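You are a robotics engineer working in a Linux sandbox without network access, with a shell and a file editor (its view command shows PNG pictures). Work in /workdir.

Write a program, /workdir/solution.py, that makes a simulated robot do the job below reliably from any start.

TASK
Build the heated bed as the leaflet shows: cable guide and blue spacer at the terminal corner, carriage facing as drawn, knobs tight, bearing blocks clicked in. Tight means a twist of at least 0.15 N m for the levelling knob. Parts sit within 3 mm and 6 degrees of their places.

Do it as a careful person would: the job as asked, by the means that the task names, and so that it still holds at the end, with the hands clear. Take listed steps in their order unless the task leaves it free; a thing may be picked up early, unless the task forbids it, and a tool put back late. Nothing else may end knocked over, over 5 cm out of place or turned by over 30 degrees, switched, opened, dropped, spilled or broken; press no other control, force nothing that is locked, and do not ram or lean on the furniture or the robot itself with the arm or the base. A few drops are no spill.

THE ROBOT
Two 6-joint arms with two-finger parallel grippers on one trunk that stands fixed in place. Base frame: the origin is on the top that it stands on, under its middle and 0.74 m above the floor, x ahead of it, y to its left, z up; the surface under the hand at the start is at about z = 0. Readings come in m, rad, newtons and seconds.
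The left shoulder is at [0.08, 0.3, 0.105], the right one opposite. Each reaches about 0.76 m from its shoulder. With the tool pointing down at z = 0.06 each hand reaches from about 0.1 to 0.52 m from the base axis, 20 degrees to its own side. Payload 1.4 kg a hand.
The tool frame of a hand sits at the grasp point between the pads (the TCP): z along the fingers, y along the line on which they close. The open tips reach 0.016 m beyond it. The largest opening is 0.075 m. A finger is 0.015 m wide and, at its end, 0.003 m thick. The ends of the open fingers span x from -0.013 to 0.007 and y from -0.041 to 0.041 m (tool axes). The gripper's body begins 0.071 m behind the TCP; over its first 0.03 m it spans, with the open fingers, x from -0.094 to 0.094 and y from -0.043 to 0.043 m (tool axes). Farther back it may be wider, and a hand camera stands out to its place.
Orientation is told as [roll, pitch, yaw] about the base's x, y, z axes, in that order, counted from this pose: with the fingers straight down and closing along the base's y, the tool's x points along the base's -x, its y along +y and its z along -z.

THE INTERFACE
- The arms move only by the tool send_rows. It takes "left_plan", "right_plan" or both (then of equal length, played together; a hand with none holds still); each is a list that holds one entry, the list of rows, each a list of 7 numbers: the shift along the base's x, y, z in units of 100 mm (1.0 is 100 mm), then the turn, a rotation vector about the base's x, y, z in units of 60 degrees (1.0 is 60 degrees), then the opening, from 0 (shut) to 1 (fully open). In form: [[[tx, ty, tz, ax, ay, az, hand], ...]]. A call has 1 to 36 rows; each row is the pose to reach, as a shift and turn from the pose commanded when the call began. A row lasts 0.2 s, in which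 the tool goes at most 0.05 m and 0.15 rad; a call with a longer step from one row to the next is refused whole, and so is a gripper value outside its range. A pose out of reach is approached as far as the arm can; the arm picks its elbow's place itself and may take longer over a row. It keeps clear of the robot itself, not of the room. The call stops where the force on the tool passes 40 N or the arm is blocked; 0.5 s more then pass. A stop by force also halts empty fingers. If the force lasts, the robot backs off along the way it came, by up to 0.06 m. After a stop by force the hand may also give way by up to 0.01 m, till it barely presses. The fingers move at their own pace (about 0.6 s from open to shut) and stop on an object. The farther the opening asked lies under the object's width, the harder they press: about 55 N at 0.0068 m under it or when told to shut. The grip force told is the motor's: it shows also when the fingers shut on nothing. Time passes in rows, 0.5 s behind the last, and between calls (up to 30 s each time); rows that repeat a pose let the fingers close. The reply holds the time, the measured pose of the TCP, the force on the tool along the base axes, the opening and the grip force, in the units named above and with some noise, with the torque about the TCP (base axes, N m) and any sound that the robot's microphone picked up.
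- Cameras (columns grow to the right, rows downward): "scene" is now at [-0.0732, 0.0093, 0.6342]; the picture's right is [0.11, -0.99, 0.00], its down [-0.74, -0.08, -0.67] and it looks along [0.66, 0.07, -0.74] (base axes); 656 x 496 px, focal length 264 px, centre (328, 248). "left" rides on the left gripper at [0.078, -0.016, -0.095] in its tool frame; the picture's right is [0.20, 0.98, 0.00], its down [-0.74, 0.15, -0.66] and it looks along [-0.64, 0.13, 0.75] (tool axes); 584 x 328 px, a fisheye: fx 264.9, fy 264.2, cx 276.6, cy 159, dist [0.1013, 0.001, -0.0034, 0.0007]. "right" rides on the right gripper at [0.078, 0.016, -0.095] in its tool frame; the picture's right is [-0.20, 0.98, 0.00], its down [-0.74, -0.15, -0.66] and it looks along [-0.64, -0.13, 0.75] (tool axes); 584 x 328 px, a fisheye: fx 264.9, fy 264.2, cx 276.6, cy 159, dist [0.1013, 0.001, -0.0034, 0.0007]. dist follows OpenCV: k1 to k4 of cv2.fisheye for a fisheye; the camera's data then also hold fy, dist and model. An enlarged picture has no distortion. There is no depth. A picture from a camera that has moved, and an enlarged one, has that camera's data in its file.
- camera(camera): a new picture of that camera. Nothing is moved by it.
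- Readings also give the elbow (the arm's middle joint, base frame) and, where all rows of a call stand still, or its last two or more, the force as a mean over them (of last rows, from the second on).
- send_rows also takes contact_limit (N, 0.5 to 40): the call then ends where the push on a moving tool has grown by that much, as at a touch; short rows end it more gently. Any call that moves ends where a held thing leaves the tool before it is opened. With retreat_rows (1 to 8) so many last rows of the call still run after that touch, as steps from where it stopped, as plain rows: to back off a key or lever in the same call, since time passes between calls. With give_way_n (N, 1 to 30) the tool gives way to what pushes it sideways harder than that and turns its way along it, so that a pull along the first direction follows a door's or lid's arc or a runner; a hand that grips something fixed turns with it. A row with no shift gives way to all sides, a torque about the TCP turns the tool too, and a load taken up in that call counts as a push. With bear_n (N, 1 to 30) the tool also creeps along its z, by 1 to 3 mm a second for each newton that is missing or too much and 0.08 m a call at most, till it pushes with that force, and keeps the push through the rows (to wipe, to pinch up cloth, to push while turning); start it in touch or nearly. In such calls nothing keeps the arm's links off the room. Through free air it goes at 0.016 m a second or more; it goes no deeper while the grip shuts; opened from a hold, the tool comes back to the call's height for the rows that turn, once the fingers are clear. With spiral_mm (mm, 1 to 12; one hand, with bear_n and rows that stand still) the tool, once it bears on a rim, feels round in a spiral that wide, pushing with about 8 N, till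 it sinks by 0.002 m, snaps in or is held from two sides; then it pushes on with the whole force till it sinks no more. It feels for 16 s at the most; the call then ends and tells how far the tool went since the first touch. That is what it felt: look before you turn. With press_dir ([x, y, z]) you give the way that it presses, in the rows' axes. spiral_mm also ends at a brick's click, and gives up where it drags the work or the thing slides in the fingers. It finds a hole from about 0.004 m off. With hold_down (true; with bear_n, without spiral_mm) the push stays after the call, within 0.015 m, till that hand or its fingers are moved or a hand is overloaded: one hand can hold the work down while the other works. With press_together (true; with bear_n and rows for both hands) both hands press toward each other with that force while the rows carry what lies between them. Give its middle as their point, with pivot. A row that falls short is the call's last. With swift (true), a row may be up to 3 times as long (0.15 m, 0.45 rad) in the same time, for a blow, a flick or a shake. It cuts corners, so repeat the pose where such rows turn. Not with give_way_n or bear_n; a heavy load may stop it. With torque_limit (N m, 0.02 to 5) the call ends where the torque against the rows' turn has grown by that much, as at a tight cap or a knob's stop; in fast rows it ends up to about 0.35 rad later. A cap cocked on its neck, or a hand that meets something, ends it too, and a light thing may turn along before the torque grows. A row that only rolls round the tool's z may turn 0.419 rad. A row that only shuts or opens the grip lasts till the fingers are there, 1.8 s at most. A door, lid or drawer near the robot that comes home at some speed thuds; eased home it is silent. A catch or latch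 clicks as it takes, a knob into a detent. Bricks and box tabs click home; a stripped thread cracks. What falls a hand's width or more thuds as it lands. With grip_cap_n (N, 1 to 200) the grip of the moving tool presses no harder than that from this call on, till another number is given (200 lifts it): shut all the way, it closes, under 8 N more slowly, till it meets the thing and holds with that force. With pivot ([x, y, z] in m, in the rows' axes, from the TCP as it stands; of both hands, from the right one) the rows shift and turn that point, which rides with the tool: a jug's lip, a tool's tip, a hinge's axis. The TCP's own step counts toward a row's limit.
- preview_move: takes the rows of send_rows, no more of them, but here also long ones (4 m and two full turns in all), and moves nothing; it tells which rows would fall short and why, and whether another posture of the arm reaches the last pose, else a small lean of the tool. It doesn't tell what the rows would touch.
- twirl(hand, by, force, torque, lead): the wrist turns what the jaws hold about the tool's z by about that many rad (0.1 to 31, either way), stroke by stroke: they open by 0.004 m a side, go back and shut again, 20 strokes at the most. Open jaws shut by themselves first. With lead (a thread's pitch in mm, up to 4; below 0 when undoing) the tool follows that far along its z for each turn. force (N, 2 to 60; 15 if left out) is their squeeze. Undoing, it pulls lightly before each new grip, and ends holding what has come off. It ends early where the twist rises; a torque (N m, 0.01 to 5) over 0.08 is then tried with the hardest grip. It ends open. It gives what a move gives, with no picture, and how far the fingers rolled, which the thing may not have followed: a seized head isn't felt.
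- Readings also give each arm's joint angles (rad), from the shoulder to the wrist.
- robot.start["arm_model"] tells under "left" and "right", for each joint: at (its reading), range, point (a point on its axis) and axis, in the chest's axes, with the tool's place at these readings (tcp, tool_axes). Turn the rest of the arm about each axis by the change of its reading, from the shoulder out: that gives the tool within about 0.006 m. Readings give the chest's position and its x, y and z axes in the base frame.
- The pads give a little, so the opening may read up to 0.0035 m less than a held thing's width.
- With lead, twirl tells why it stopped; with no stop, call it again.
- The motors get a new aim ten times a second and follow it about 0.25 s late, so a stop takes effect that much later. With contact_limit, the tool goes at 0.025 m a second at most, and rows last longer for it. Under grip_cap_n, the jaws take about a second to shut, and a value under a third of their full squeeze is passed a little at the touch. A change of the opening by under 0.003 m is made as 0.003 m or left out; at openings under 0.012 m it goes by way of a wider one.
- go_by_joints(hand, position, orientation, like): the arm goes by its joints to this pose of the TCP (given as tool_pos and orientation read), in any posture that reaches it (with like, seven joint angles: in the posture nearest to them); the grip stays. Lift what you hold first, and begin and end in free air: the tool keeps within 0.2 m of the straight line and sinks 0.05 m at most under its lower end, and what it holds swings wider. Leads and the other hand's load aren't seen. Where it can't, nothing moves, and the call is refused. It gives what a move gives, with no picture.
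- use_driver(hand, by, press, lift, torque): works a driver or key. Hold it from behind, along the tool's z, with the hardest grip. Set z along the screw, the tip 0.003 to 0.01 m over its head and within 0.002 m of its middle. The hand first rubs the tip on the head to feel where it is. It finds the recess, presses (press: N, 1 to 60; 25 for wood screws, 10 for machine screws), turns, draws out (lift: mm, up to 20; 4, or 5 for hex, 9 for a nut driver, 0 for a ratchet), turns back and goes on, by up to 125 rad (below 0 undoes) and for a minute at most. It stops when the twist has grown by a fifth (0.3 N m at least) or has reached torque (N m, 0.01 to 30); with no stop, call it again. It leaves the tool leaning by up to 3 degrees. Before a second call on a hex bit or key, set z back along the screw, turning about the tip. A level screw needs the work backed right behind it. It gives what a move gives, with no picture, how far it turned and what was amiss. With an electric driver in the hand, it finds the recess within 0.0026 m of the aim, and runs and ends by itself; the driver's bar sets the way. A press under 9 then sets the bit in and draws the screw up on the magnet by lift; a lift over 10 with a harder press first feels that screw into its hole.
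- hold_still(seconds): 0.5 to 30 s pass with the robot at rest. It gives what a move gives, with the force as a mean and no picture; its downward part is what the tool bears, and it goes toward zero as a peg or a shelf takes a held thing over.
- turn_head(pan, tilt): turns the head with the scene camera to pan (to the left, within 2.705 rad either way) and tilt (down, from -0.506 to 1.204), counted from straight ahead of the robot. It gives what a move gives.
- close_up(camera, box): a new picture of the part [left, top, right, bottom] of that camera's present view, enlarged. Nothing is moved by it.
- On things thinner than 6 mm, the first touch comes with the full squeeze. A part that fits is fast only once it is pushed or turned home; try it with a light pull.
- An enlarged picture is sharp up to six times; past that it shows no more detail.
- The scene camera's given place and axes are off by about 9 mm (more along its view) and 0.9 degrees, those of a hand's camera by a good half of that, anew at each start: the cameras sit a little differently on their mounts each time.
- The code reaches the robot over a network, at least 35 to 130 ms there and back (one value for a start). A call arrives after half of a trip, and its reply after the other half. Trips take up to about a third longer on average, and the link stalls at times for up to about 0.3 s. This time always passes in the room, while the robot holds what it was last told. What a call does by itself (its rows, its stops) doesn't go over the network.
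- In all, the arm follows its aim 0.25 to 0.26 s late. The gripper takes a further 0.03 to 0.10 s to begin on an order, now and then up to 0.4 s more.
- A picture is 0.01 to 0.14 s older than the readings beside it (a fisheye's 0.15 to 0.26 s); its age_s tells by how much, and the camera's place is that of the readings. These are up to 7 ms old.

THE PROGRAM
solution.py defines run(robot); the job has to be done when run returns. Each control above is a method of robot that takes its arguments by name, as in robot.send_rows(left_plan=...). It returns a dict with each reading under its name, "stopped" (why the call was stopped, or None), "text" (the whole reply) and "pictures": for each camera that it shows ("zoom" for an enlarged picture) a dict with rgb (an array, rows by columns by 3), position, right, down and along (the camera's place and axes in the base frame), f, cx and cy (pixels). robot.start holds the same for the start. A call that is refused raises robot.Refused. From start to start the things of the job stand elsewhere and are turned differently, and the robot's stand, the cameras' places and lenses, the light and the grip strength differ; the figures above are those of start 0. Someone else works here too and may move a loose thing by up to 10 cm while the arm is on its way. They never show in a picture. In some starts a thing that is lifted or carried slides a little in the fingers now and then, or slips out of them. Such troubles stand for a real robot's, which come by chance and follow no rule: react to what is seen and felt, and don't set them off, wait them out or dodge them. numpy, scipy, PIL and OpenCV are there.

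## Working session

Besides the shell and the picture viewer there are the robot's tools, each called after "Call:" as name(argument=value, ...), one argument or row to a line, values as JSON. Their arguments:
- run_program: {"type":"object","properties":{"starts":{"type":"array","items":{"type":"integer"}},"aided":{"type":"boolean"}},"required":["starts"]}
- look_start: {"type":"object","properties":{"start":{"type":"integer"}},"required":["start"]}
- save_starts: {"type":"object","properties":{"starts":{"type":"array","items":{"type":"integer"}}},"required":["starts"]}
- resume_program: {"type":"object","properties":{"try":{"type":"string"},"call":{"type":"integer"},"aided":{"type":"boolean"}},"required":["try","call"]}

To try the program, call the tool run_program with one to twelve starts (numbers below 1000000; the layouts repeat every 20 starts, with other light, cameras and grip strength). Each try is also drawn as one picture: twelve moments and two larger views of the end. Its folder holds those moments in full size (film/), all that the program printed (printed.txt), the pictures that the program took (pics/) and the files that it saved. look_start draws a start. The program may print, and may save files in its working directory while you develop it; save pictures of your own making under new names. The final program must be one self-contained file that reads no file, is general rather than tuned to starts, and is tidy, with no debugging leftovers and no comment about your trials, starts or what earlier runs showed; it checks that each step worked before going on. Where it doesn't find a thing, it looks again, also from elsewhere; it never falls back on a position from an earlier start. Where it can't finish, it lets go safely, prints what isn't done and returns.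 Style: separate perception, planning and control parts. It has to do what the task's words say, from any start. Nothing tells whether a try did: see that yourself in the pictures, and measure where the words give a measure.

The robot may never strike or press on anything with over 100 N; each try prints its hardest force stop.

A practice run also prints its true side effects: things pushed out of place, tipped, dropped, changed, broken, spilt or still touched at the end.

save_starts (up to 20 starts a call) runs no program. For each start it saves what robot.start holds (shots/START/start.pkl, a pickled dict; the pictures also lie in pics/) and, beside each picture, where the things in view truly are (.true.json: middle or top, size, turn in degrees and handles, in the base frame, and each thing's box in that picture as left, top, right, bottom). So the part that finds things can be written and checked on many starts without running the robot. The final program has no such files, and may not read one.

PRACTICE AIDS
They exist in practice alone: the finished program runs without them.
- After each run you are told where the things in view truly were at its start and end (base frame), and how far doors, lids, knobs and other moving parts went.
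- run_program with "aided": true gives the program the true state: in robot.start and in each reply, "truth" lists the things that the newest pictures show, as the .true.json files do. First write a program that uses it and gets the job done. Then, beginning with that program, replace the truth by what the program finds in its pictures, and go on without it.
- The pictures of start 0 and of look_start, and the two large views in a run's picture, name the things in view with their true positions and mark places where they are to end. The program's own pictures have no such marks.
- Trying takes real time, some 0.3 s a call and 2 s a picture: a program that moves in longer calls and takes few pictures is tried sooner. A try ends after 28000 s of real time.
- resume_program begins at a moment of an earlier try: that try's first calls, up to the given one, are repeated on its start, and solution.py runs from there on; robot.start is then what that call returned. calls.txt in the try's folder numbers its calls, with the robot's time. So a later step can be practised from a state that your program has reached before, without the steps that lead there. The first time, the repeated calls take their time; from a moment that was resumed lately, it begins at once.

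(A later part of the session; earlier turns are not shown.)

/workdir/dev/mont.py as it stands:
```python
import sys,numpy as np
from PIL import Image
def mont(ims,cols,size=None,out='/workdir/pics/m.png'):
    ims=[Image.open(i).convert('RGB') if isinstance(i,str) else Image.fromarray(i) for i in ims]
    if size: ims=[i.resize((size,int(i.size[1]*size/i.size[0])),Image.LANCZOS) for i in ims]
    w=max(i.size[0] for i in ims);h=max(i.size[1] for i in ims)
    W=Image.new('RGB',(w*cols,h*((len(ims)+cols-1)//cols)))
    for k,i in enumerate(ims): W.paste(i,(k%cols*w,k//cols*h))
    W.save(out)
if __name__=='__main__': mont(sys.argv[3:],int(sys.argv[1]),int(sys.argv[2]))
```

Call:
run_program(
  starts=[170,171,172,173,174,175,176,177],
  aided=true,
)

```text
start 170: the program ran to its end; ended at 1579 s after 1360 calls; force stops 0; side effects: none; picture: runs/053_start170/film.png
truly, at the start (base frame, m): heated bed middle [0.385, 0.072, 0.017], turned -80.0 degrees; cable guide middle [0.259, -0.091, 0.009], turned -74.0 degrees; short spacer middle [0.237, -0.237, 0.007], turned 178.0 degrees; tall spacer middle [0.277, -0.246, 0.009], turned -99.0 degrees; tall spacer middle [0.402, -0.087, 0.009], turned 15.0 degrees; tall spacer middle [0.349, -0.104, 0.009], turned -140.0 degrees; bed carriage middle [0.331, 0.381, 0.014], turned -64.0 degrees; levelling knob middle [0.216, -0.306, 0.007], turned -40.0 degrees; levelling knob middle [0.394, -0.168, 0.007], turned -8.0 degrees; levelling knob middle [0.465, -0.196, 0.007], turned 25.0 degrees; levelling knob middle [0.36, -0.312, 0.007], turned -48.0 degrees; bearing block middle [0.471, -0.117, 0.013], turned 93.0 degrees; bearing block middle [0.638, -0.231, 0.013], turned 103.0 degrees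; bearing block middle [0.507, -0.289, 0.013], turned 175.0 degrees; leaflet middle [0.669, 0.04, 0.133], turned -90.0 degrees
truly, at the end (base frame, m): heated bed middle [0.379, 0.073, 0.017], turned -82.0 degrees; bed carriage middle [0.379, 0.074, 0.036], turned -82.0 degrees; levelling knob middle [0.476, 0.002, 0.032], turned -59.0 degrees; levelling knob middle [0.451, 0.17, 0.032], turned 28.0 degrees; levelling knob middle [0.283, 0.145, 0.032], turned 89.0 degrees; levelling knob middle [0.308, -0.023, 0.032], turned -27.0 degrees; bearing block middle [0.397, 0.113, 0.039], turned 99.0 degrees; bearing block middle [0.384, 0.038, 0.039], turned 99.0 degrees; bearing block middle [0.35, 0.106, 0.039], turned -83.0 degrees
trouble: the left hand was stopped: the held thing left the tool
trouble: the left hand was stopped: the held thing left the tool
trouble: the orange spacer is not seen where it was
trouble: the right hand was stopped: the held thing left the tool
trouble: the right hand was stopped: the held thing left the tool
undone []

start 171: the program ran to its end; ended at 1144 s after 1007 calls; force stops 0; side effects: none; picture: runs/053_start171/film.png
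truly, at the start (base frame, m): heated bed middle [0.325, -0.08, 0.017], turned -89.0 degrees; cable guide middle [0.179, -0.198, 0.009], turned -160.0 degrees; short spacer middle [0.209, -0.418, 0.007], turned 0.0 degrees; tall spacer middle [0.33, -0.355, 0.009], turned -164.0 degrees; tall spacer middle [0.244, -0.233, 0.009], turned -164.0 degrees; tall spacer middle [0.181, -0.289, 0.009], turned 20.0 degrees; bed carriage middle [0.31, 0.223, 0.014], turned 30.0 degrees; levelling knob middle [0.479, -0.215, 0.007], turned -96.0 degrees; levelling knob middle [0.42, -0.253, 0.007], turned -93.0 degrees; levelling knob middle [0.345, -0.412, 0.007], turned -25.0 degrees; bearing block middle [0.451, -0.312, 0.013], turned -160.0 degrees; bearing block middle [0.457, -0.395, 0.013], turned -96.0 degrees; bearing block middle [0.634, -0.323, 0.013], turned 151.0 degrees; leaflet middle [0.619, -0.06, 0.133], turned -90.0 degrees
truly, at the end (base frame, m): heated bed middle [0.321, -0.072, 0.017], turned -92.0 degrees; bed carriage middle [0.322, -0.073, 0.036], turned -92.0 degrees; levelling knob middle [0.403, -0.16, 0.032], turned 79.0 degrees; levelling knob middle [0.409, 0.01, 0.032], turned -83.0 degrees; levelling knob middle [0.441, -0.064, 0.009], turned -75.0 degrees; levelling knob middle [0.239, 0.016, 0.032], turned 77.0 degrees; bearing block middle [0.451, -0.312, 0.013], turned -160.0 degrees; bearing block middle [0.457, -0.395, 0.013], turned -96.0 degrees; bearing block middle [0.634, -0.323, 0.013], turned 151.0 degrees
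trouble: the left hand was stopped: the held thing left the tool
trouble: the right hand was stopped: the held thing left the tool
trouble: the orange spacer is not seen where it was
trouble: the right hand was stopped: the held thing left the tool
trouble: the right hand was stopped: the held thing left the tool
trouble: the right hand was stopped: the held thing left the tool
trouble: the knob is not seen where it was
trouble: no hand can take a knob where it lies and bring it to its place
trouble: no hand can take a knob where it lies and bring it to its place
trouble: no hand can take a knob where it lies and bring it to its place
trouble: no hand can take a knob where it lies and bring it to its place
trouble: no hand can take a knob where it lies and bring it to its place
trouble: no hand can take a knob where it lies and bring it to its place
trouble: no hand can take a knob where it lies and bring it to its place
trouble: no hand can take a knob where it lies and bring it to its place
trouble: no hand can take a knob where it lies and bring it to its place
trouble: no hand can take a knob where it lies and bring it to its place
trouble: no hand can take a knob where it lies and bring it to its place
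undone ['knob 3', 'bearing block 1', 'bearing block 2', 'bearing block 3']

start 172: the program ran to its end; ended at 572 s after 677 calls; force stops 0; side effects: none; picture: runs/053_start172/film.png
truly, at the start (base frame, m): heated bed middle [0.393, 0.185, 0.017], turned 23.0 degrees; cable guide middle [0.206, -0.037, 0.009], turned -127.0 degrees; short spacer middle [0.144, -0.197, 0.007], turned 107.0 degrees; tall spacer middle [0.12, -0.069, 0.009], turned 120.0 degrees; tall spacer middle [0.266, -0.009, 0.009], turned 60.0 degrees; tall spacer middle [0.438, -0.161, 0.009], turned -102.0 degrees; bed carriage middle [0.256, 0.502, 0.014], turned 165.0 degrees; levelling knob middle [0.333, -0.189, 0.007], turned -90.0 degrees; levelling knob middle [0.422, -0.039, 0.007], turned 69.0 degrees; levelling knob middle [0.33, -0.078, 0.007], turned -116.0 degrees; levelling knob middle [0.414, -0.232, 0.007], turned -171.0 degrees; bearing block middle [0.509, -0.05, 0.013], turned 85.0 degrees; bearing block middle [0.52, -0.095, 0.013], turned -76.0 degrees; bearing block middle [0.515, -0.148, 0.013], turned -67.0 degrees; leaflet middle [0.654, 0.093, 0.133], turned -91.0 degrees
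truly, at the end (base frame, m): heated bed middle [0.392, 0.185, 0.017], turned 23.0 degrees; cable guide middle [0.279, 0.239, 0.012], turned 23.0 degrees; short spacer middle [0.281, 0.231, 0.015], turned 113.0 degrees; tall spacer middle [0.503, 0.14, 0.013], turned -166.0 degrees; tall spacer middle [0.439, 0.296, 0.013], turned 112.0 degrees; tall spacer middle [0.347, 0.074, 0.013], turned -65.0 degrees; bed carriage middle [0.397, 0.236, 0.027], turned 39.0 degrees; levelling knob middle [0.336, -0.19, 0.007], turned -91.0 degrees; levelling knob middle [0.422, -0.039, 0.007], turned 69.0 degrees; levelling knob middle [0.33, -0.078, 0.007], turned -116.0 degrees; levelling knob middle [0.414, -0.232, 0.007], turned -171.0 degrees; bearing block middle [0.509, -0.05, 0.013], turned 85.0 degrees; bearing block middle [0.52, -0.095, 0.013], turned -76.0 degrees; bearing block middle [0.515, -0.148, 0.013], turned -67.0 degrees; spool roller middle [0.285, -0.804, 0.02], turned 0.0 degrees; roller rest middle [0.285, -0.81, 0.011], turned -90.0 degrees
trouble: the left hand was stopped: the held thing left the tool
trouble: the left hand was stopped: the held thing left the tool
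trouble: the right hand was stopped: the held thing left the tool
trouble: the orange spacer is not seen in the fingers
trouble: the left hand was stopped: the held thing left the tool
trouble: no hand can take a carriage where it lies and bring it to its place
trouble: no hand can take a carriage where it lies and bring it to its place
trouble: no hand can take a carriage where it lies and bring it to its place
trouble: no hand can take a carriage where it lies and bring it to its place
trouble: no hand can take a carriage where it lies and bring it to its place
trouble: no hand can take a carriage where it lies and bring it to its place
trouble: no hand can take a carriage where it lies and bring it to its place
trouble: no hand can take a carriage where it lies and bring it to its place
trouble: no hand can take a carriage where it lies and bring it to its place
trouble: no hand can take a carriage where it lies and bring it to its place
trouble: no hand can take a carriage where it lies and bring it to its place
undone ['carriage', 'knob 1', 'knob 2', 'knob 3', 'knob 4', 'bearing block 1', 'bearing block 2', 'bearing block 3']

start 173: the program ran to its end; ended at 459 s after 461 calls; force stops 0; side effects: none; picture: runs/053_start173/film.png
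truly, at the start (base frame, m): heated bed middle [0.327, 0.045, 0.017], turned -89.0 degrees; cable guide middle [0.274, -0.178, 0.009], turned -3.0 degrees; short spacer middle [0.31, -0.35, 0.007], turned -15.0 degrees; tall spacer middle [0.326, -0.213, 0.009], turned 119.0 degrees; tall spacer middle [0.379, -0.164, 0.009], turned -54.0 degrees; tall spacer middle [0.453, -0.183, 0.009], turned -149.0 degrees; bed carriage middle [0.403, 0.35, 0.014], turned -165.0 degrees; levelling knob middle [0.197, -0.14, 0.007], turned -1.0 degrees; levelling knob middle [0.44, -0.128, 0.007], turned 146.0 degrees; levelling knob middle [0.349, -0.274, 0.007], turned -107.0 degrees; levelling knob middle [0.404, -0.341, 0.007], turned -126.0 degrees; bearing block middle [0.514, -0.091, 0.013], turned -127.0 degrees; bearing block middle [0.535, -0.217, 0.013], turned 21.0 degrees; bearing block middle [0.589, -0.321, 0.013], turned 165.0 degrees; leaflet middle [0.658, 0.031, 0.133], turned -90.0 degrees
truly, at the end (base frame, m): heated bed middle [0.327, 0.045, 0.017], turned -89.0 degrees; cable guide middle [0.419, 0.132, 0.013], turned -89.0 degrees; short spacer middle [0.411, 0.132, 0.015], turned 128.0 degrees; tall spacer middle [0.414, -0.037, 0.013], turned 126.0 degrees; tall spacer middle [0.24, 0.128, 0.013], turned -8.0 degrees; tall spacer middle [0.45, -0.127, 0.022], turned -141.0 degrees; bed carriage middle [0.403, 0.35, 0.014], turned -165.0 degrees; levelling knob middle [0.197, -0.14, 0.007], turned -1.0 degrees; levelling knob middle [0.44, -0.128, 0.007], turned 146.0 degrees; levelling knob middle [0.349, -0.274, 0.007], turned -107.0 degrees; levelling knob middle [0.404, -0.341, 0.007], turned -126.0 degrees; bearing block middle [0.514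, -0.091, 0.013], turned -127.0 degrees; bearing block middle [0.535, -0.217, 0.013], turned 21.0 degrees; bearing block middle [0.589, -0.321, 0.013], turned 165.0 degrees; spool roller middle [0.285, -0.904, 0.02], turned 0.0 degrees
trouble: the cable guide is not seen where it was
trouble: the left hand was stopped: the held thing left the tool
trouble: the right hand was stopped: the held thing left the tool
trouble: the right hand was stopped: the held thing left the tool
trouble: no hand can take a orange spacer where it lies and bring it to its place
trouble: no hand can take a orange spacer where it lies and bring it to its place
trouble: no hand can take a orange spacer where it lies and bring it to its place
trouble: no hand can take a orange spacer where it lies and bring it to its place
trouble: no hand can take a orange spacer where it lies and bring it to its place
trouble: no hand can take a orange spacer where it lies and bring it to its place
trouble: no hand can take a orange spacer where it lies and bring it to its place
trouble: no hand can take a orange spacer where it lies and bring it to its place
trouble: no hand can take a orange spacer where it lies and bring it to its place
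trouble: no hand can take a orange spacer where it lies and bring it to its place
trouble: no hand can take a orange spacer where it lies and bring it to its place
trouble: no hand can take a orange spacer where it lies and bring it to its place
undone ['orange spacer 2', 'carriage', 'knob 1', 'knob 2', 'knob 3', 'knob 4', 'bearing block 1', 'bearing block 2', 'bearing block 3']

start 174: the program ran to its end; ended at 1567 s after 1505 calls; force stops 0; side effects: none; picture: runs/053_start174/film.png
truly, at the start (base frame, m): heated bed middle [0.333, 0.039, 0.017], turned -16.0 degrees; cable guide middle [0.312, -0.164, 0.009], turned 113.0 degrees; short spacer middle [0.131, -0.265, 0.007], turned -172.0 degrees; tall spacer middle [0.113, -0.088, 0.009], turned -93.0 degrees; tall spacer middle [0.415, -0.15, 0.009], turned -59.0 degrees; tall spacer middle [0.219, -0.284, 0.009], turned 22.0 degrees; bed carriage middle [0.269, 0.34, 0.014], turned 23.0 degrees; levelling knob middle [0.31, -0.349, 0.007], turned -16.0 degrees; levelling knob middle [0.513, -0.049, 0.007], turned -3.0 degrees; levelling knob middle [0.375, -0.262, 0.007], turned -95.0 degrees; levelling knob middle [0.462, -0.422, 0.007], turned 98.0 degrees; bearing block middle [0.617, -0.171, 0.013], turned -42.0 degrees; bearing block middle [0.574, -0.275, 0.013], turned 155.0 degrees; bearing block middle [0.525, -0.352, 0.013], turned -30.0 degrees; leaflet middle [0.648, 0.094, 0.133], turned -90.0 degrees
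truly, at the end (base frame, m): heated bed middle [0.332, 0.038, 0.017], turned -19.0 degrees; cable guide middle [0.281, 0.154, 0.012], turned -17.0 degrees; bed carriage middle [0.332, 0.039, 0.036], turned -19.0 degrees; levelling knob middle [0.224, -0.015, 0.032], turned -27.0 degrees; levelling knob middle [0.279, 0.146, 0.032], turned 25.0 degrees; levelling knob middle [0.44, 0.091, 0.032], turned -57.0 degrees; levelling knob middle [0.385, -0.07, 0.032], turned 35.0 degrees; bearing block middle [0.366, 0.027, 0.039], turned -18.0 degrees; bearing block middle [0.29, 0.028, 0.039], turned 161.0 degrees; bearing block middle [0.305, 0.073, 0.039], turned -19.0 degrees
trouble: the cable guide is not seen where it was
trouble: the right hand was stopped: the held thing left the tool
trouble: the right hand was stopped: the held thing left the tool
trouble: the right hand was stopped: the arm fell short
trouble: the right hand was stopped: the held thing left the tool
trouble: the blue spacer sits beside its place
trouble: the right hand was stopped: the held thing left the tool
trouble: the right hand was stopped: the held thing left the tool
undone []

start 175: the program ran to its end; ended at 1774 s after 1650 calls; force stops 0; side effects: none; picture: runs/053_start175/film.png
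truly, at the start (base frame, m): heated bed middle [0.403, 0.115, 0.017], turned 80.0 degrees; cable guide middle [0.236, -0.09, 0.009], turned 0.0 degrees; short spacer middle [0.382, -0.298, 0.007], turned 146.0 degrees; tall spacer middle [0.156, -0.202, 0.009], turned 39.0 degrees; tall spacer middle [0.348, -0.152, 0.009], turned 172.0 degrees; tall spacer middle [0.373, -0.074, 0.009], turned -81.0 degrees; bed carriage middle [0.359, 0.406, 0.014], turned 165.0 degrees; levelling knob middle [0.449, -0.362, 0.007], turned -74.0 degrees; levelling knob middle [0.494, -0.113, 0.007], turned -92.0 degrees; levelling knob middle [0.383, -0.22, 0.007], turned 57.0 degrees; levelling knob middle [0.44, -0.293, 0.007], turned -83.0 degrees; bearing block middle [0.437, -0.088, 0.013], turned 14.0 degrees; bearing block middle [0.471, -0.2, 0.013], turned -48.0 degrees; bearing block middle [0.559, -0.3, 0.013], turned 123.0 degrees; leaflet middle [0.67, 0.064, 0.133], turned -90.0 degrees
truly, at the end (base frame, m): heated bed middle [0.399, 0.121, 0.017], turned 78.0 degrees; cable guide middle [0.29, 0.058, 0.012], turned 78.0 degrees; bed carriage middle [0.399, 0.122, 0.036], turned 78.0 degrees; levelling knob middle [0.5, 0.186, 0.032], turned -144.0 degrees; levelling knob middle [0.464, 0.02, 0.032], turned -56.0 degrees; levelling knob middle [0.334, 0.222, 0.032], turned 41.0 degrees; levelling knob middle [0.298, 0.056, 0.032], turned -123.0 degrees; bearing block middle [0.407, 0.157, 0.039], turned 77.0 degrees; bearing block middle [0.368, 0.092, 0.039], turned 78.0 degrees; bearing block middle [0.415, 0.082, 0.039], turned -103.0 degrees; filament guide middle [0.285, -0.852, 0.045], turned -90.0 degrees; spool roller middle [0.285, -0.904, 0.02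], turned 0.0 degrees
trouble: the left hand was stopped: the held thing left the tool
trouble: the cable guide does not go on
trouble: the right hand was stopped: the held thing left the tool
trouble: the right hand was stopped: the held thing left the tool
trouble: the left hand was stopped: the held thing left the tool
trouble: the right hand was stopped: the held thing left the tool
undone []

start 176: the program ran to its end; ended at 1332 s after 1209 calls; force stops 0; side effects: none; picture: runs/053_start176/film.png
truly, at the start (base frame, m): heated bed middle [0.339, 0.087, 0.017], turned -169.0 degrees; cable guide middle [0.188, -0.143, 0.009], turned 84.0 degrees; short spacer middle [0.366, -0.364, 0.007], turned -125.0 degrees; tall spacer middle [0.204, -0.236, 0.009], turned 149.0 degrees; tall spacer middle [0.226, -0.089, 0.009], turned -113.0 degrees; tall spacer middle [0.384, -0.275, 0.009], turned -10.0 degrees; bed carriage middle [0.268, 0.349, 0.014], turned 85.0 degrees; levelling knob middle [0.278, -0.323, 0.007], turned -94.0 degrees; levelling knob middle [0.368, -0.083, 0.007], turned -6.0 degrees; levelling knob middle [0.357, -0.179, 0.007], turned -8.0 degrees; levelling knob middle [0.259, -0.249, 0.007], turned 133.0 degrees; bearing block middle [0.446, -0.132, 0.013], turned 167.0 degrees; bearing block middle [0.485, -0.212, 0.013], turned 122.0 degrees; bearing block middle [0.5, -0.299, 0.013], turned -22.0 degrees; leaflet middle [0.583, 0.052, 0.133], turned -89.0 degrees
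truly, at the end (base frame, m): heated bed middle [0.333, 0.086, 0.017], turned -169.0 degrees; cable guide middle [0.434, 0.012, 0.012], turned -168.0 degrees; tall spacer middle [0.266, -0.015, 0.013], turned 173.0 degrees; bed carriage middle [0.332, 0.086, 0.036], turned -168.0 degrees; levelling knob middle [0.266, -0.014, 0.032], turned -56.0 degrees; levelling knob middle [0.399, 0.186, 0.032], turned 30.0 degrees; levelling knob middle [0.232, 0.153, 0.032], turned 54.0 degrees; levelling knob middle [0.433, 0.02, 0.032], turned 35.0 degrees; bearing block middle [0.363, 0.117, 0.039], turned -169.0 degrees; bearing block middle [0.372, 0.07, 0.039], turned -168.0 degrees; bearing block middle [0.297, 0.079, 0.039], turned 12.0 degrees; filament guide middle [0.235, -0.852, 0.045], turned -90.0 degrees; spool roller middle [0.235, -0.904, 0.02], turned 0.0 degrees
trouble: the left hand was stopped: the held thing left the tool
trouble: the right hand was stopped: the held thing left the tool
trouble: the right hand was stopped: the arm fell short
trouble: the right hand was stopped: the held thing left the tool
trouble: the right hand was stopped: the held thing left the tool
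trouble: the right hand was stopped: the held thing left the tool
undone []

start 177: the program ran to its end; ended at 1803 s after 1706 calls; force stops 1, the hardest at 40 N; side effects: none; picture: runs/053_start177/film.png
truly, at the start (base frame, m): heated bed middle [0.309, 0.154, 0.017], turned -95.0 degrees; cable guide middle [0.255, -0.124, 0.009], turned 159.0 degrees; short spacer middle [0.183, -0.145, 0.007], turned -90.0 degrees; tall spacer middle [0.172, -0.085, 0.009], turned 147.0 degrees; tall spacer middle [0.204, -0.046, 0.009], turned 64.0 degrees; tall spacer middle [0.33, -0.166, 0.009], turned -29.0 degrees; bed carriage middle [0.289, 0.467, 0.014], turned 53.0 degrees; levelling knob middle [0.318, -0.238, 0.007], turned 154.0 degrees; levelling knob middle [0.368, -0.019, 0.007], turned -79.0 degrees; levelling knob middle [0.429, -0.131, 0.007], turned -89.0 degrees; levelling knob middle [0.391, -0.194, 0.007], turned -109.0 degrees; bearing block middle [0.474, 0.005, 0.013], turned -169.0 degrees; bearing block middle [0.461, -0.06, 0.013], turned -15.0 degrees; bearing block middle [0.562, -0.209, 0.013], turned 164.0 degrees; leaflet middle [0.607, 0.171, 0.133], turned -88.0 degrees
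truly, at the end (base frame, m): heated bed middle [0.304, 0.165, 0.017], turned -95.0 degrees; bed carriage middle [0.304, 0.164, 0.036], turned -95.0 degrees; levelling knob middle [0.212, 0.087, 0.032], turned 142.0 degrees; levelling knob middle [0.226, 0.256, 0.032], turned -128.0 degrees; levelling knob middle [0.395, 0.242, 0.032], turned -33.0 degrees; levelling knob middle [0.381, 0.073, 0.032], turned -46.0 degrees; bearing block middle [0.283, 0.202, 0.039], turned 85.0 degrees; bearing block middle [0.47, -0.083, 0.013], turned 29.0 degrees; bearing block middle [0.562, -0.209, 0.013], turned 164.0 degrees; filament guide middle [0.235, -0.752, 0.045], turned -90.0 degrees; spool roller middle [0.235, -0.804, 0.02], turned 0.0 degrees; roller rest middle [0.235, -0.81, 0.011], turned -90.0 degrees; spool roller middle [0.235, -0.859, 0.02], turned 0.0 degrees; sample spool middle [0.39, -0.81, 0.075], turned -90.0 degrees; spool chock middle [0.39, -0.81, 0.013], turned -90.0 degrees
trouble: the left hand was stopped: the held thing left the tool
trouble: the left hand was stopped: the held thing left the tool
trouble: the left hand was stopped: the held thing left the tool
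trouble: the bearing block 2 has not clicked in
trouble: the bearing block 2 sits too high
trouble: the bearing block is not seen where it was
trouble: the bearing block is not seen where it was
trouble: the bearing block is not seen where it was
trouble: the bearing block is not seen where it was
trouble: the bearing block 2 does not go on
trouble: the right hand was stopped: stopped in row 13 (right hand): the force on the tool passed its limit at 40 N (the readings are from after the stop); the commanded pose is now the measured one
trouble: the bearing block is not seen where it was
trouble: no hand reaches the part's place
trouble: no hand reaches the part's place
undone ['bearing block 1', 'bearing block 2', 'bearing block 3']
```

```bash
cd /workdir; grep -n "EMULATED" runs/053_start17*/log.txt | cut -c1-140; grep -n "TROUBLE\|^leg bear\|pressed\|  seat bear\|STALL" runs/053_start177/log.txt | cut -c1-190 | tail -42
```

```text
runs/053_start170/log.txt:64:EMULATED DROP cable guide row 6 of 10 [387.2 27.9 51.9 | -76.4 1.7]
runs/053_start170/log.txt:238:EMULATED DROP blue spacer row 6 of 10 [378.1 35.1 55.5 | -21.2 0.3]
runs/053_start170/log.txt:620:EMULATED DROP knob row 6 of 10 [298.8 -58.8 61.8 | 47.1 0.2]
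runs/053_start170/log.txt:983:EMULATED DROP knob row 7 of 14 [373.9 -207.1 129.2 | -30.3 0.5]
runs/053_start171/log.txt:68:EMULATED DROP cable guide row 9 of 10 [391.5 -31.9 57.5 | -96.4 0.6]
runs/053_start171/log.txt:185:EMULATED DROP blue spacer row 14 of 18 [433.5 -156.1 84.7 | -13.0 0.3]
runs/053_start171/log.txt:409:EMULATED DROP orange spacer row 5 of 9 [219.6 -259.5 55.0 | 0.2 1.1]
runs/053_start171/log.txt:620:EMULATED DROP knob row 9 of 9 [407.3 -7.4 61.1 | 31.7 0.2]
runs/053_start171/log.txt:999:EMULATED DROP knob row 12 of 13 [401.9 -204.1 70.6 | -33.4 0.6]
runs/053_start172/log.txt:73:EMULATED DROP cable guide row 17 of 20 [274.7 189.9 79.8 | -1.0 1.6]
runs/053_start172/log.txt:142:EMULATED DROP t8 cable guide row 12 of 16 [176.5 194.0 33.8 | 75.7 59.0]
runs/053_start172/log.txt:403:EMULATED DROP orange spacer row 4 of 8 [400.7 -61.6 54.0 | 30.2 0.8]
runs/053_start172/log.txt:752:EMULATED DROP carriage row 19 of 19 [380.0 185.2 61.4 | 22.2 0.9]
runs/053_start173/log.txt:190:EMULATED DROP blue spacer row 8 of 9 [391.7 103.7 57.5 | -5.5 0.4]
runs/053_start173/log.txt:341:EMULATED DROP orange spacer row 5 of 6 [421.5 -58.8 58.5 | 28.8 0.4]
runs/053_start173/log.txt:374:EMULATED DROP orange spacer row 7 of 7 [406.8 -32.8 59.9 | 46.7 0.5]
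runs/053_start174/log.txt:86:EMULATED DROP cable guide row 10 of 12 [201.2 34.5 49.8 | 172.1 0.6]
runs/053_start174/log.txt:117:EMULATED DROP cable guide row 5 of 9 [198.5 30.2 38.9 | -171.8 0.1]
runs/053_start174/log.txt:310:EMULATED DROP blue spacer row 5 of 9 [208.2 -129.3 89.3 | -27.8 1.6]
runs/053_start174/log.txt:709:EMULATED DROP orange spacer row 10 of 10 [400.4 -70.9 63.2 | 28.4 0.3]
runs/053_start174/log.txt:1050:EMULATED DROP knob row 11 of 12 [462.2 58.4 69.7 | 38.4 0.3]
runs/053_start175/log.txt:68:EMULATED DROP cable guide row 7 of 12 [266.3 -23.5 51.4 | 43.0 1.2]
runs/053_start175/log.txt:435:EMULATED DROP blue spacer row 7 of 11 [365.0 -92.7 58.4 | -6.1 0.6]
runs/053_start175/log.txt:630:EMULATED DROP orange spacer row 5 of 8 [420.7 -64.3 70.8 | 33.2 0.5]
runs/053_start175/log.txt:840:EMULATED DROP knob row 6 of 10 [340.3 83.6 75.9 | -49.9 0.3]
runs/053_start175/log.txt:1813:EMULATED DROP bearing block row 12 of 18 [405.8 -14.3 50.6 | 31.5 7.0]
runs/053_start176/log.txt:168:EMULATED DROP orange spacer row 10 of 11 [404.9 140.3 59.5 | -23.9 0.2]
runs/053_start176/log.txt:307:EMULATED DROP orange spacer row 7 of 8 [276.1 -65.0 65.7 | 46.9 0.1]
runs/053_start176/log.txt:857:EMULATED DROP knob row 8 of 11 [411.3 -85.1 95.6 | -18.4 0.6]
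runs/053_start176/log.txt:1070:EMULATED DROP knob row 6 of 11 [322.8 -194.7 57.4 | 18.1 0.3]
runs/053_start176/log.txt:1106:EMULATED DROP knob row 6 of 8 [303.9 -91.5 55.4 | 55.4 0.2]
runs/053_start177/log.txt:152:EMULATED DROP blue spacer row 13 of 14 [399.4 209.5 63.8 | -10.7 0.6]
runs/053_start177/log.txt:430:EMULATED DROP carriage row 3 of 20 [304.1 450.8 48.2 | 37.9 0.4]
runs/053_start177/log.txt:1325:EMULATED DROP bearing block row 12 of 15 [323.1 191.7 76.6 | -73.1 8.1]
1305:leg bearing block 2 left 0 22.00 [467.2 11.3 -0.0 | 0.0 0.0]  [276.7 211.7 25.0 | -94.6 0.0] 0.15 -0.33
1328:TROUBLE install the left hand was stopped: the held thing left the tool 
1342:  seat bearing block 2 [ 0.  0. -0. -0.  0.  0.] 0.00
1345:leg bearing block 2 left 90 8.00 [425.2 174.0 0.0 | 75.0 0.0]  [276.9 212.2 25.0 | -94.9 0.0] 0.93 0.14
1363:leg bearing block 2 left 180 8.00 [423.1 176.3 0.0 | 72.3 0.0] relay [435.0 325.0 0.0 | 120.0 0.0] -0.60 0.74
1381:leg bearing block 2 left 0 8.00 [422.2 173.6 0.0 | 77.7 0.0]  [276.9 212.2 25.0 | -94.9 0.0] 0.42 -0.04
1429:  STALL [ 0.63  0.34 -5.73]
1450:  STALL [-0.89  1.13 -6.02]
1466:  STALL [-0.52  0.62 -6.29]
1483:  STALL [-0.21 -0.41 -6.1 ]
1497:  STALL [-0.77  0.1  -6.14]
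1529:  pressed False [-4.23  2.9   0.59  0.55  1.92  0.21]
1540:  seat bearing block 2 [-0.3   0.57  2.07 -1.79  4.89 -2.17] 0.67
1541:TROUBLE install the bearing block 2 has not clicked in 
1553:  seat bearing block 2 [ 0.14  0.5   5.15 -0.46  0.31  0.72] 0.68
1588:  pressed False [ 0.46 -0.17 -1.27  0.57  0.94  0.17]
1599:  seat bearing block 2 [ 1.32  0.83  4.54 -0.   -0.75 -0.19] 0.68
1600:TROUBLE install the bearing block 2 sits too high 
1622:  seat bearing block 2 [ 0.41 -2.81  3.13  0.69  1.55  0.97] 0.44
1653:leg bearing block 2 left 90 8.00 [282.9 262.1 4.0 | 105.0 0.0]  [277.3 212.1 25.0 | -94.7 0.0] 0.24 -0.48
1657:TROUBLE install the bearing block is not seen where it was 
1692:leg bearing block 2 left 90 22.00 [282.4 261.6 4.0 | 105.0 0.0]  [277.3 212.1 25.0 | -94.7 0.0] -0.22 -0.72
1696:TROUBLE install the bearing block is not seen where it was 
1732:leg bearing block 2 left 90 8.00 [283.6 261.0 4.0 | 60.0 0.0]  [277.3 212.1 25.0 | -94.7 0.0] 0.04 -0.48
1736:TROUBLE install the bearing block is not seen where it was 
1773:leg bearing block 2 left 0 15.00 [282.5 262.7 4.0 | 105.0 0.0]  [277.3 212.1 25.0 | 85.3 0.0] -0.07 -0.81
1777:TROUBLE install the bearing block is not seen where it was 
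1819:leg bearing block 2 right 0 28.00 [457.1 -50.5 -0.0 | 165.0 0.0]  [276.9 211.9 25.0 | 85.2 0.0] 0.35 -0.95
1861:  STALL [  0.12  -1.11 -27.06]
1879:  STALL [  0.44  -3.49 -27.49]
1898:  STALL [  2.63  -1.97 -27.31]
1917:  STALL [  0.17  -4.55 -27.68]
1936:  STALL [  0.7   -2.91 -28.15]
1956:  STALL [ -0.77  -3.95 -27.54]
1975:  STALL [ -1.3   -5.89 -26.03]
1994:  STALL [  1.18   2.   -26.98]
1998:TROUBLE install the bearing block 2 does not go on 
2002:TROUBLE install the right hand was stopped: stopped in row 13 (right hand): the force on the tool passed its limit at 40 N (the readings are from after the stop); the commanded pose is 
2026:leg bearing block 2 left 90 8.00 [283.8 261.0 4.0 | 105.0 0.0]  [275.6 212.4 25.0 | -94.7 0.0] -0.76 -0.42
2030:TROUBLE install the bearing block is not seen where it was 
2046:TROUBLE install no hand reaches the part's place 
2055:TROUBLE install no hand reaches the part's place 
```

```bash
cd /workdir; sed -n '1343,1412p' runs/053_start177/log.txt | grep -v "^   \." | cut -c1-150 | awk 'NR<=40'; sed -n '1535,1541p' runs/053_start177/log.txt | cut -c1-120
```

```text
      preview [271.4 213.8 44.7 | 175.1 172.0] every row is in reach
      preview [271.4 213.8 44.7 | 175.1 172.0] every row is in reach
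leg bearing block 2 left 90 8.00 [425.2 174.0 0.0 | 75.0 0.0]  [276.9 212.2 25.0 | -94.9 0.0] 0.93 0.14
  parts d458 [('be', '[425.0 177.0 0.0 | 75.0 0.0]')]
  fit bearing block ['d459'] [425.0 177.0 0.0 | 75.0 0.0] -> [417.0 178.3 7.8 | 70.5 0.8] 0.50 152 [0.03 0.15 0.13]
  fit bearing block ['d460'] [425.0 177.0 0.0 | 105.0 0.0] -> [422.3 177.6 2.6 | 97.9 0.1] 0.07 17 [0.13 0.54 0.54]
  fit bearing block ['d461'] [425.0 177.0 0.0 | 135.0 0.0] -> [424.8 174.2 1.0 | 128.8 0.2] 0.06 17 [0.33 0.43 0.54]
  fit bearing block ['d462'] [425.0 177.0 0.0 | 165.0 0.0] -> [428.3 176.8 -0.1 | -177.4 0.8] 0.14 40 [0.34 0.02 0.39]
  fit bearing block ['d463'] [425.0 177.0 0.0 | -165.0 0.0] -> [432.2 176.9 -2.7 | -177.8 0.2] 0.15 42 [0.26 0.02 0.3 ]
  fit bearing block ['d464'] [425.0 177.0 0.0 | -135.0 0.0] -> [417.0 178.3 7.8 | -109.5 0.8] 0.49 152 [0.03 0.15 0.13]
  fit t5 bearing block ['d465'] [426.5 176.9 0.0 | 75.0 0.0] -> [437.1 175.3 -9.5 | 72.7 1.4] 0.67 143 [0.02 0.15 0.15]
  fit t5 bearing block ['d466'] [426.5 176.9 0.0 | -105.0 0.0] -> [435.8 175.4 -8.4 | -107.9 0.8] 0.53 114 [0.02 0.12 0.13]
  fit t6 bearing block ['d467'] [421.7 176.9 0.0 | -15.0 0.0] -> [422.8 177.2 -1.5 | -24.7 1.0] 0.51 92 [0.11 0.04 0.17]
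  fit t6 bearing block ['d468'] [421.7 176.9 0.0 | 165.0 0.0] -> [415.9 178.9 6.5 | 159.8 1.1] 0.46 111 [0.1  0.03 0.16]
  fit t7 bearing block ['d469'] [424.2 176.6 0.0 | 75.0 0.0] -> [423.1 176.3 0.8 | 72.3 1.4] 0.80 152 [0.02 0.15 0.14]
  fit t7 bearing block ['d470'] [424.2 176.6 0.0 | -105.0 0.0] -> [423.2 176.3 0.8 | -107.7 1.5] 0.78 148 [0.02 0.16 0.14]
      preview [224.0 -34.8 16.3 | 150.0 145.0] every row is in reach
leg bearing block 2 left 180 8.00 [423.1 176.3 0.0 | 72.3 0.0] relay [435.0 325.0 0.0 | 120.0 0.0] -0.60 0.74
  parts d471 [('be', '[422.6 172.5 0.0 | 75.0 0.0]'), ('bl', '[275.1 190.2 25.0 | 0.0 0.0]')]
  fit bearing block ['d472'] [422.6 172.5 0.0 | 75.0 0.0] -> [422.0 173.5 1.9 | 77.5 1.3] 0.62 171 [0.08 0.07 0.11]
  fit bearing block ['d473'] [422.6 172.5 0.0 | 105.0 0.0] -> [422.2 173.6 2.2 | 77.7 1.1] 0.62 173 [0.08 0.08 0.11]
  fit bearing block ['d474'] [422.6 172.5 0.0 | 135.0 0.0] -> [422.6 171.2 -1.8 | 130.2 0.3] 0.12 31 [0.13 0.11 0.19]
  fit bearing block ['d475'] [422.6 172.5 0.0 | 165.0 0.0] -> [423.7 183.6 3.6 | 160.3 0.5] 0.12 38 [0.16 0.62 0.61]
  fit bearing block ['d476'] [422.6 172.5 0.0 | -165.0 0.0] -> [422.6 165.0 -9.6 | -154.8 0.1] 0.10 28 [0.11 0.15 0.19]
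  fit bearing block ['d477'] [422.6 172.5 0.0 | -135.0 0.0] -> [421.9 173.5 1.9 | -102.7 1.3] 0.62 171 [0.08 0.07 0.11]
  fit t5 bearing block ['d478'] [422.4 173.0 0.0 | 75.0 0.0] -> [422.4 171.3 -1.6 | 80.1 0.0] 0.58 131 [0.14 0.06 0.12]
  fit t5 bearing block ['d479'] [422.4 173.0 0.0 | -105.0 0.0] -> [421.9 171.2 1.6 | -101.2 0.9] 0.64 145 [0.13 0.07 0.12]
  fit t6 bearing block ['d480'] [423.3 176.3 0.0 | 150.0 0.0] -> [423.4 183.1 7.1 | 139.8 0.1] 0.18 45 [0.07 0.11 0.16]
  fit t6 bearing block ['d481'] [423.3 176.3 0.0 | -30.0 0.0] -> [424.2 183.5 5.9 | -32.6 0.4] 0.18 44 [0.09 0.17 0.2 ]
  fit t7 bearing block ['d482'] [422.6 175.5 0.0 | 75.0 0.0] -> [422.2 175.8 0.8 | 76.8 1.7] 0.71 161 [0.09 0.08 0.1 ]
  fit t7 bearing block ['d483'] [422.6 175.5 0.0 | -105.0 0.0] -> [422.2 175.8 0.8 | -103.2 1.7] 0.70 158 [0.09 0.08 0.1 ]
      preview [273.3 215.4 44.7 | 85.1 172.0] every row is in reach
      preview [273.3 215.4 44.7 | 85.1 172.0] every row is in reach
leg bearing block 2 left 0 8.00 [422.2 173.6 0.0 | 77.7 0.0]  [276.9 212.2 25.0 | -94.9 0.0] 0.42 -0.04
  parts d484 [('be', '[422.1 172.4 0.0 | 75.0 0.0]'), ('be', '[451.7 -53.1 0.0 | 0.0 0.0]'), ('bl', '[276.0 184.1 25.0 | 0.0 0.0]')]
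  fit bearing block ['d485'] [422.1 172.4 0.0 | 75.0 0.0] -> [421.9 174.2 3.0 | 77.5 0.9] 0.61 152 [0.08 0.06 0.13]
  fit bearing block ['d486'] [422.1 172.4 0.0 | 105.0 0.0] -> [421.1 175.0 3.8 | 78.7 0.8] 0.51 140 [0.08 0.1  0.1 ]
  fit bearing block ['d487'] [422.1 172.4 0.0 | 135.0 0.0] -> [422.8 174.4 1.9 | 125.2 0.6] 0.15 40 [0.12 0.09 0.19]
  fit bearing block ['d488'] [422.1 172.4 0.0 | 165.0 0.0] -> [421.8 182.1 1.5 | 168.6 0.4] 0.15 44 [0.08 0.53 0.58]
  fit bearing block ['d489'] [422.1 172.4 0.0 | -165.0 0.0] -> [423.2 167.1 -7.1 | -160.1 0.2] 0.09 24 [0.12 0.2  0.28]
   .1211 t1342.8 l n1 lag[ 0.3  0.2 -0.4  0.3  0.1  1.1] at[276.7 214.5  52.8] y-91.9 F[0.8 0.6 0.4] w38.5/0 Tz-0.04   
   .1212 t1343.6 l n1 lag[ 0.4  0.4 -1.1  0.6  0.4  1.2] at[276.4 213.8  70.7] y-91.9 F[ 0.2 -1.5 -3.3] w38.5/0 Tz0.00  
  fit heated bed ['d530'] [298.9 175.1 0.0 | -94.5 0.0] -> [298.4 174.7 0.5 | -94.5 0.2] 0.98 382 [0.05 0.05 0.09]
  fit heated bed ['d531', 'd532'] [298.4 174.7 0.5 | -94.5 0.2] -> [298.4 174.7 0.4 | -94.5 0.1] 0.96 615 [0.04 0.02 0.0
  fit bearing block ['d533'] [277.3 212.6 25.3 | -94.5 0.1] -> [277.9 212.8 27.4 | -96.8 5.1] 0.67 108 [0.18 0.06 0.1 ]
  seat bearing block 2 [-0.3   0.57  2.07 -1.79  4.89 -2.17] 0.67
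TROUBLE install the bearing block 2 has not clicked in 
```

```bash
cd /workdir/runs/053_start177; python3 ../../dev/mont.py 3 480 d459*.jpg d469*.jpg d473*.jpg d482*.jpg d485*.jpg d533*.jpg
```

```text
(no output)
```

View /workdir/pics/m.png

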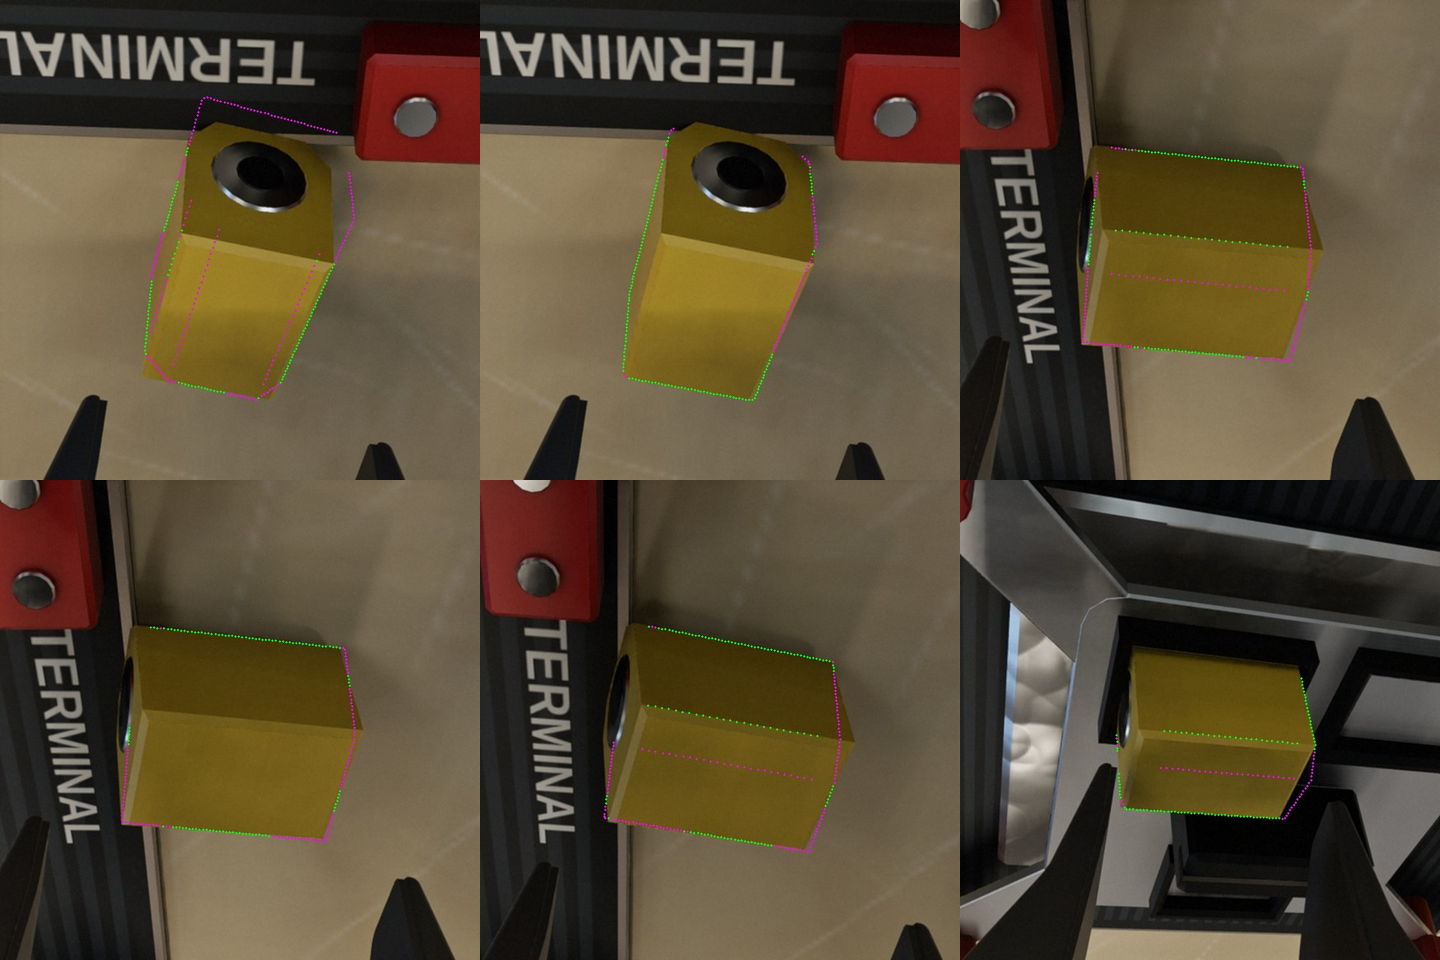

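```bash
cd /workdir/runs; sed -n '999,1040p' 053_start171/log.txt | grep -v "^   \." | cut -c1-170 | head -24; echo; sed -n '752,775p' 053_start172/log.txt | grep -v "^   \." | cut -c1-170 | head -14; echo;  sed -n '374,400p' 053_start173/log.txt | grep -v "^   \." | cut -c1-250 | head -10
```

```text
EMULATED DROP knob row 12 of 13 [401.9 -204.1 70.6 | -33.4 0.6]
TROUBLE install the right hand was stopped: the held thing left the tool 
CHECKPOINT trouble 803 calls 803 time 905.70 real 1013
  parts d356 [('kn', '[444.0 -66.7 0.0 | 15.0 0.0]'), ('kn', '[390.9 -246.5 0.0 | 15.0 0.0]'), ('be', '[455.0 -413.0 0.0 | 30.0 0.0]')]
  fit heated bed ['d357'] [324.7 -80.2 0.0 | -89.3 0.0] -> [325.4 -80.9 -0.3 | -89.1 0.4] 0.91 181 [0.35 0.09 0.46]
  fit heated bed ['d358', 'd359'] [325.4 -80.9 -0.3 | -89.1 0.4] -> [325.4 -80.7 -0.3 | -89.2 0.5] 0.96 401 [0.08 0.06 0.24]
  fit knob ['d360'] [411.4 -164.4 27.9 | -89.2 0.5] -> [411.4 -164.4 27.9 | -89.2 0.5] 0.00 0 [1. 1. 2.]
  fit knob ['d361'] [411.4 -164.4 27.9 | -79.2 0.5] -> [411.4 -164.4 27.9 | -79.2 0.5] 0.00 0 [1. 1. 2.]
  fit knob ['d362'] [411.4 -164.4 27.9 | -69.2 0.5] -> [411.4 -164.4 27.9 | -69.2 0.5] 0.00 0 [1. 1. 2.]
  fit knob ['d363'] [411.4 -164.4 26.6 | -89.2 0.5] -> [411.4 -164.4 26.6 | -89.2 0.5] 0.00 0 [3. 3. 4.]
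  fit knob ['d364'] [411.4 -164.4 26.6 | -74.2 0.5] -> [411.4 -164.4 26.6 | -74.2 0.5] 0.00 0 [3. 3. 4.]
  fit knob ['d365'] [411.4 -164.4 30.6 | -89.2 0.5] -> [411.4 -164.4 30.6 | -89.2 0.5] 0.00 0 [3. 3. 4.]
  fit knob ['d366'] [411.4 -164.4 30.6 | -74.2 0.5] -> [411.4 -164.4 30.6 | -74.2 0.5] 0.00 0 [3. 3. 4.]
  fit knob ['d367'] [411.3 -164.4 34.7 | -89.2 0.5] -> [411.3 -164.4 34.7 | -89.2 0.5] 0.00 0 [3. 3. 4.]
  fit knob ['d368'] [411.3 -164.4 34.7 | -74.2 0.5] -> [411.3 -164.4 34.7 | -74.2 0.5] 0.00 0 [3. 3. 4.]
  seat knob 2 [ 0.    0.    2.25 -0.   -0.    0.  ] 0.00
leg knob 2 right 0 8.00 [390.9 -246.5 0.0 | 15.0 0.0]  [411.6 -164.5 25.0 | -59.2 0.0] 0.93 0.67
  parts d369 [('kn', '[390.6 -245.0 0.0 | 15.0 0.0]'), ('kn', '[444.5 -64.6 0.0 | 0.0 0.0]'), ('be', '[453.1 -326.3 0.0 | 15.0 0.0]'), ('be', '[459.4 -408.9 0.0 | 90.0 0.
  fit knob ['d370'] [390.6 -245.0 0.0 | 15.0 0.0] -> [390.3 -245.1 -0.7 | 19.7 0.3] 0.91 213 [0.05 0.02 0.07]
  fit knob ['d371'] [390.6 -245.0 0.0 | 25.0 0.0] -> [390.3 -245.1 -0.7 | 19.7 0.3] 0.91 213 [0.05 0.02 0.07]
  fit knob ['d372'] [390.6 -245.0 0.0 | 35.0 0.0] -> [398.9 -244.3 -14.0 | 34.1 0.3] 0.40 85 [0.08 0.05 0.11]
  fit knob ['d373'] [390.3 -245.1 -0.7 | 19.7 0.0] -> [390.8 -245.2 0.0 | 20.0 0.2] 0.96 255 [0.05 0.02 0.05]
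CHECKPOINT held knob 2 calls 823 time 926.10 real 1030
  fit knob ['d374'] [413.1 -163.5 46.2 | -59.2 0.3] -> [413.5 -165.2 46.7 | -52.6 2.9] 0.99 205 [0.06 0.03 0.06]

EMULATED DROP carriage row 19 of 19 [380.0 185.2 61.4 | 22.2 0.9]
TROUBLE install the left hand was stopped: the held thing left the tool 
CHECKPOINT trouble 635 calls 635 time 537.80 real 589
  parts d237 [('kn', '[312.1 -83.1 0.0 | 15.0 0.0]'), ('kn', '[403.6 -43.6 0.0 | 15.0 0.0]'), ('kn', '[317.6 -196.6 -0.0 | 15.0 0.0]'), ('kn', '[396.2 -240.7 0.0 | 0.0 0.
  fit heated bed ['d238'] [376.5 185.0 0.0 | 22.3 0.0] -> [376.1 183.6 -0.0 | 22.0 0.2] 0.63 180 [0.22 0.13 0.06]
  fit heated bed ['d239', 'd240'] [376.2 183.7 -0.0 | 22.0 0.2] -> [376.1 183.7 -0.0 | 22.1 0.2] 0.73 465 [0.07 0.05 0.05]
  fit carriage ['d241', 'd242'] [376.1 183.8 22.0 | 22.1 0.2] -> [376.1 185.5 25.5 | 22.7 2.2] 0.09 147 [0.03 0.09 0.05]
  fit carriage ['d243', 'd244'] [376.1 183.8 23.2 | 22.1 0.2] -> [378.7 181.0 25.9 | 22.4 1.4] 0.12 184 [0.03 0.07 0.05]
  fit carriage ['d245', 'd246'] [376.1 183.8 28.6 | 22.1 0.2] -> [380.8 178.3 26.8 | 21.6 3.7] 0.10 152 [0.03 0.1  0.08]
  fit carriage ['d247', 'd248'] [376.1 183.8 34.0 | 22.1 0.2] -> [380.9 179.9 33.1 | 21.8 2.9] 0.10 153 [0.04 0.13 0.1 ]
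  seat carriage [ 0.61  1.6   3.56 -1.37 -1.62  0.59] 0.09
  tile d249 []
  tile d250 [('kn', '[404.8 -40.4 -0.0 | 15.0 0.0]'), ('kn', '[313.0 -79.6 -0.0 | 0.0 0.0]'), ('be', '[503.0 -97.3 0.0 | 105.0 0.0]'), ('be', '[497.2 -150.6 0.0 | 120.0 0
  tile d251 []

EMULATED DROP orange spacer row 7 of 7 [406.8 -32.8 59.9 | 46.7 0.5]
TROUBLE install the right hand was stopped: the held thing left the tool 
CHECKPOINT trouble 327 calls 327 time 338.50 real 351
  parts d110 [('kn', '[435.5 -122.6 0.0 | 0.0 0.0]'), ('be', '[511.0 -84.4 0.0 | 60.0 0.0]'), ('or', '[458.9 -126.9 0.0 | 0.0 0.0]'), ('or', '[399.2 -87.4 0.0 | 0.0 0.0]')]
  fit heated bed ['d111'] [319.5 49.8 0.0 | -88.2 0.0] -> [319.4 50.0 1.1 | -88.0 0.3] 1.00 222 [0.08 0.08 0.36]
  fit heated bed ['d112', 'd113'] [319.4 50.0 1.1 | -88.0 0.3] -> [319.5 49.9 1.0 | -88.0 0.4] 1.00 505 [0.04 0.05 0.16]
  fit orange spacer ['d114'] [407.4 -32.1 5.1 | -88.0 0.4] -> [407.4 -32.1 5.1 | -88.0 0.4] 0.00 0 [1. 1. 2.]
  fit orange spacer ['d115'] [407.4 -32.1 8.1 | -88.0 0.4] -> [407.4 -32.1 8.1 | -88.0 0.4] 0.00 0 [3. 3. 4.]
  fit orange spacer ['d116'] [407.3 -32.2 21.6 | -88.0 0.4] -> [407.3 -32.2 21.6 | -88.0 0.4] 0.00 0 [3. 3. 4.]
  fit orange spacer ['d117'] [407.2 -32.2 35.1 | -88.0 0.4] -> [407.2 -32.2 35.1 | -88.0 0.4] 0.00 0 [3. 3. 4.]
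```

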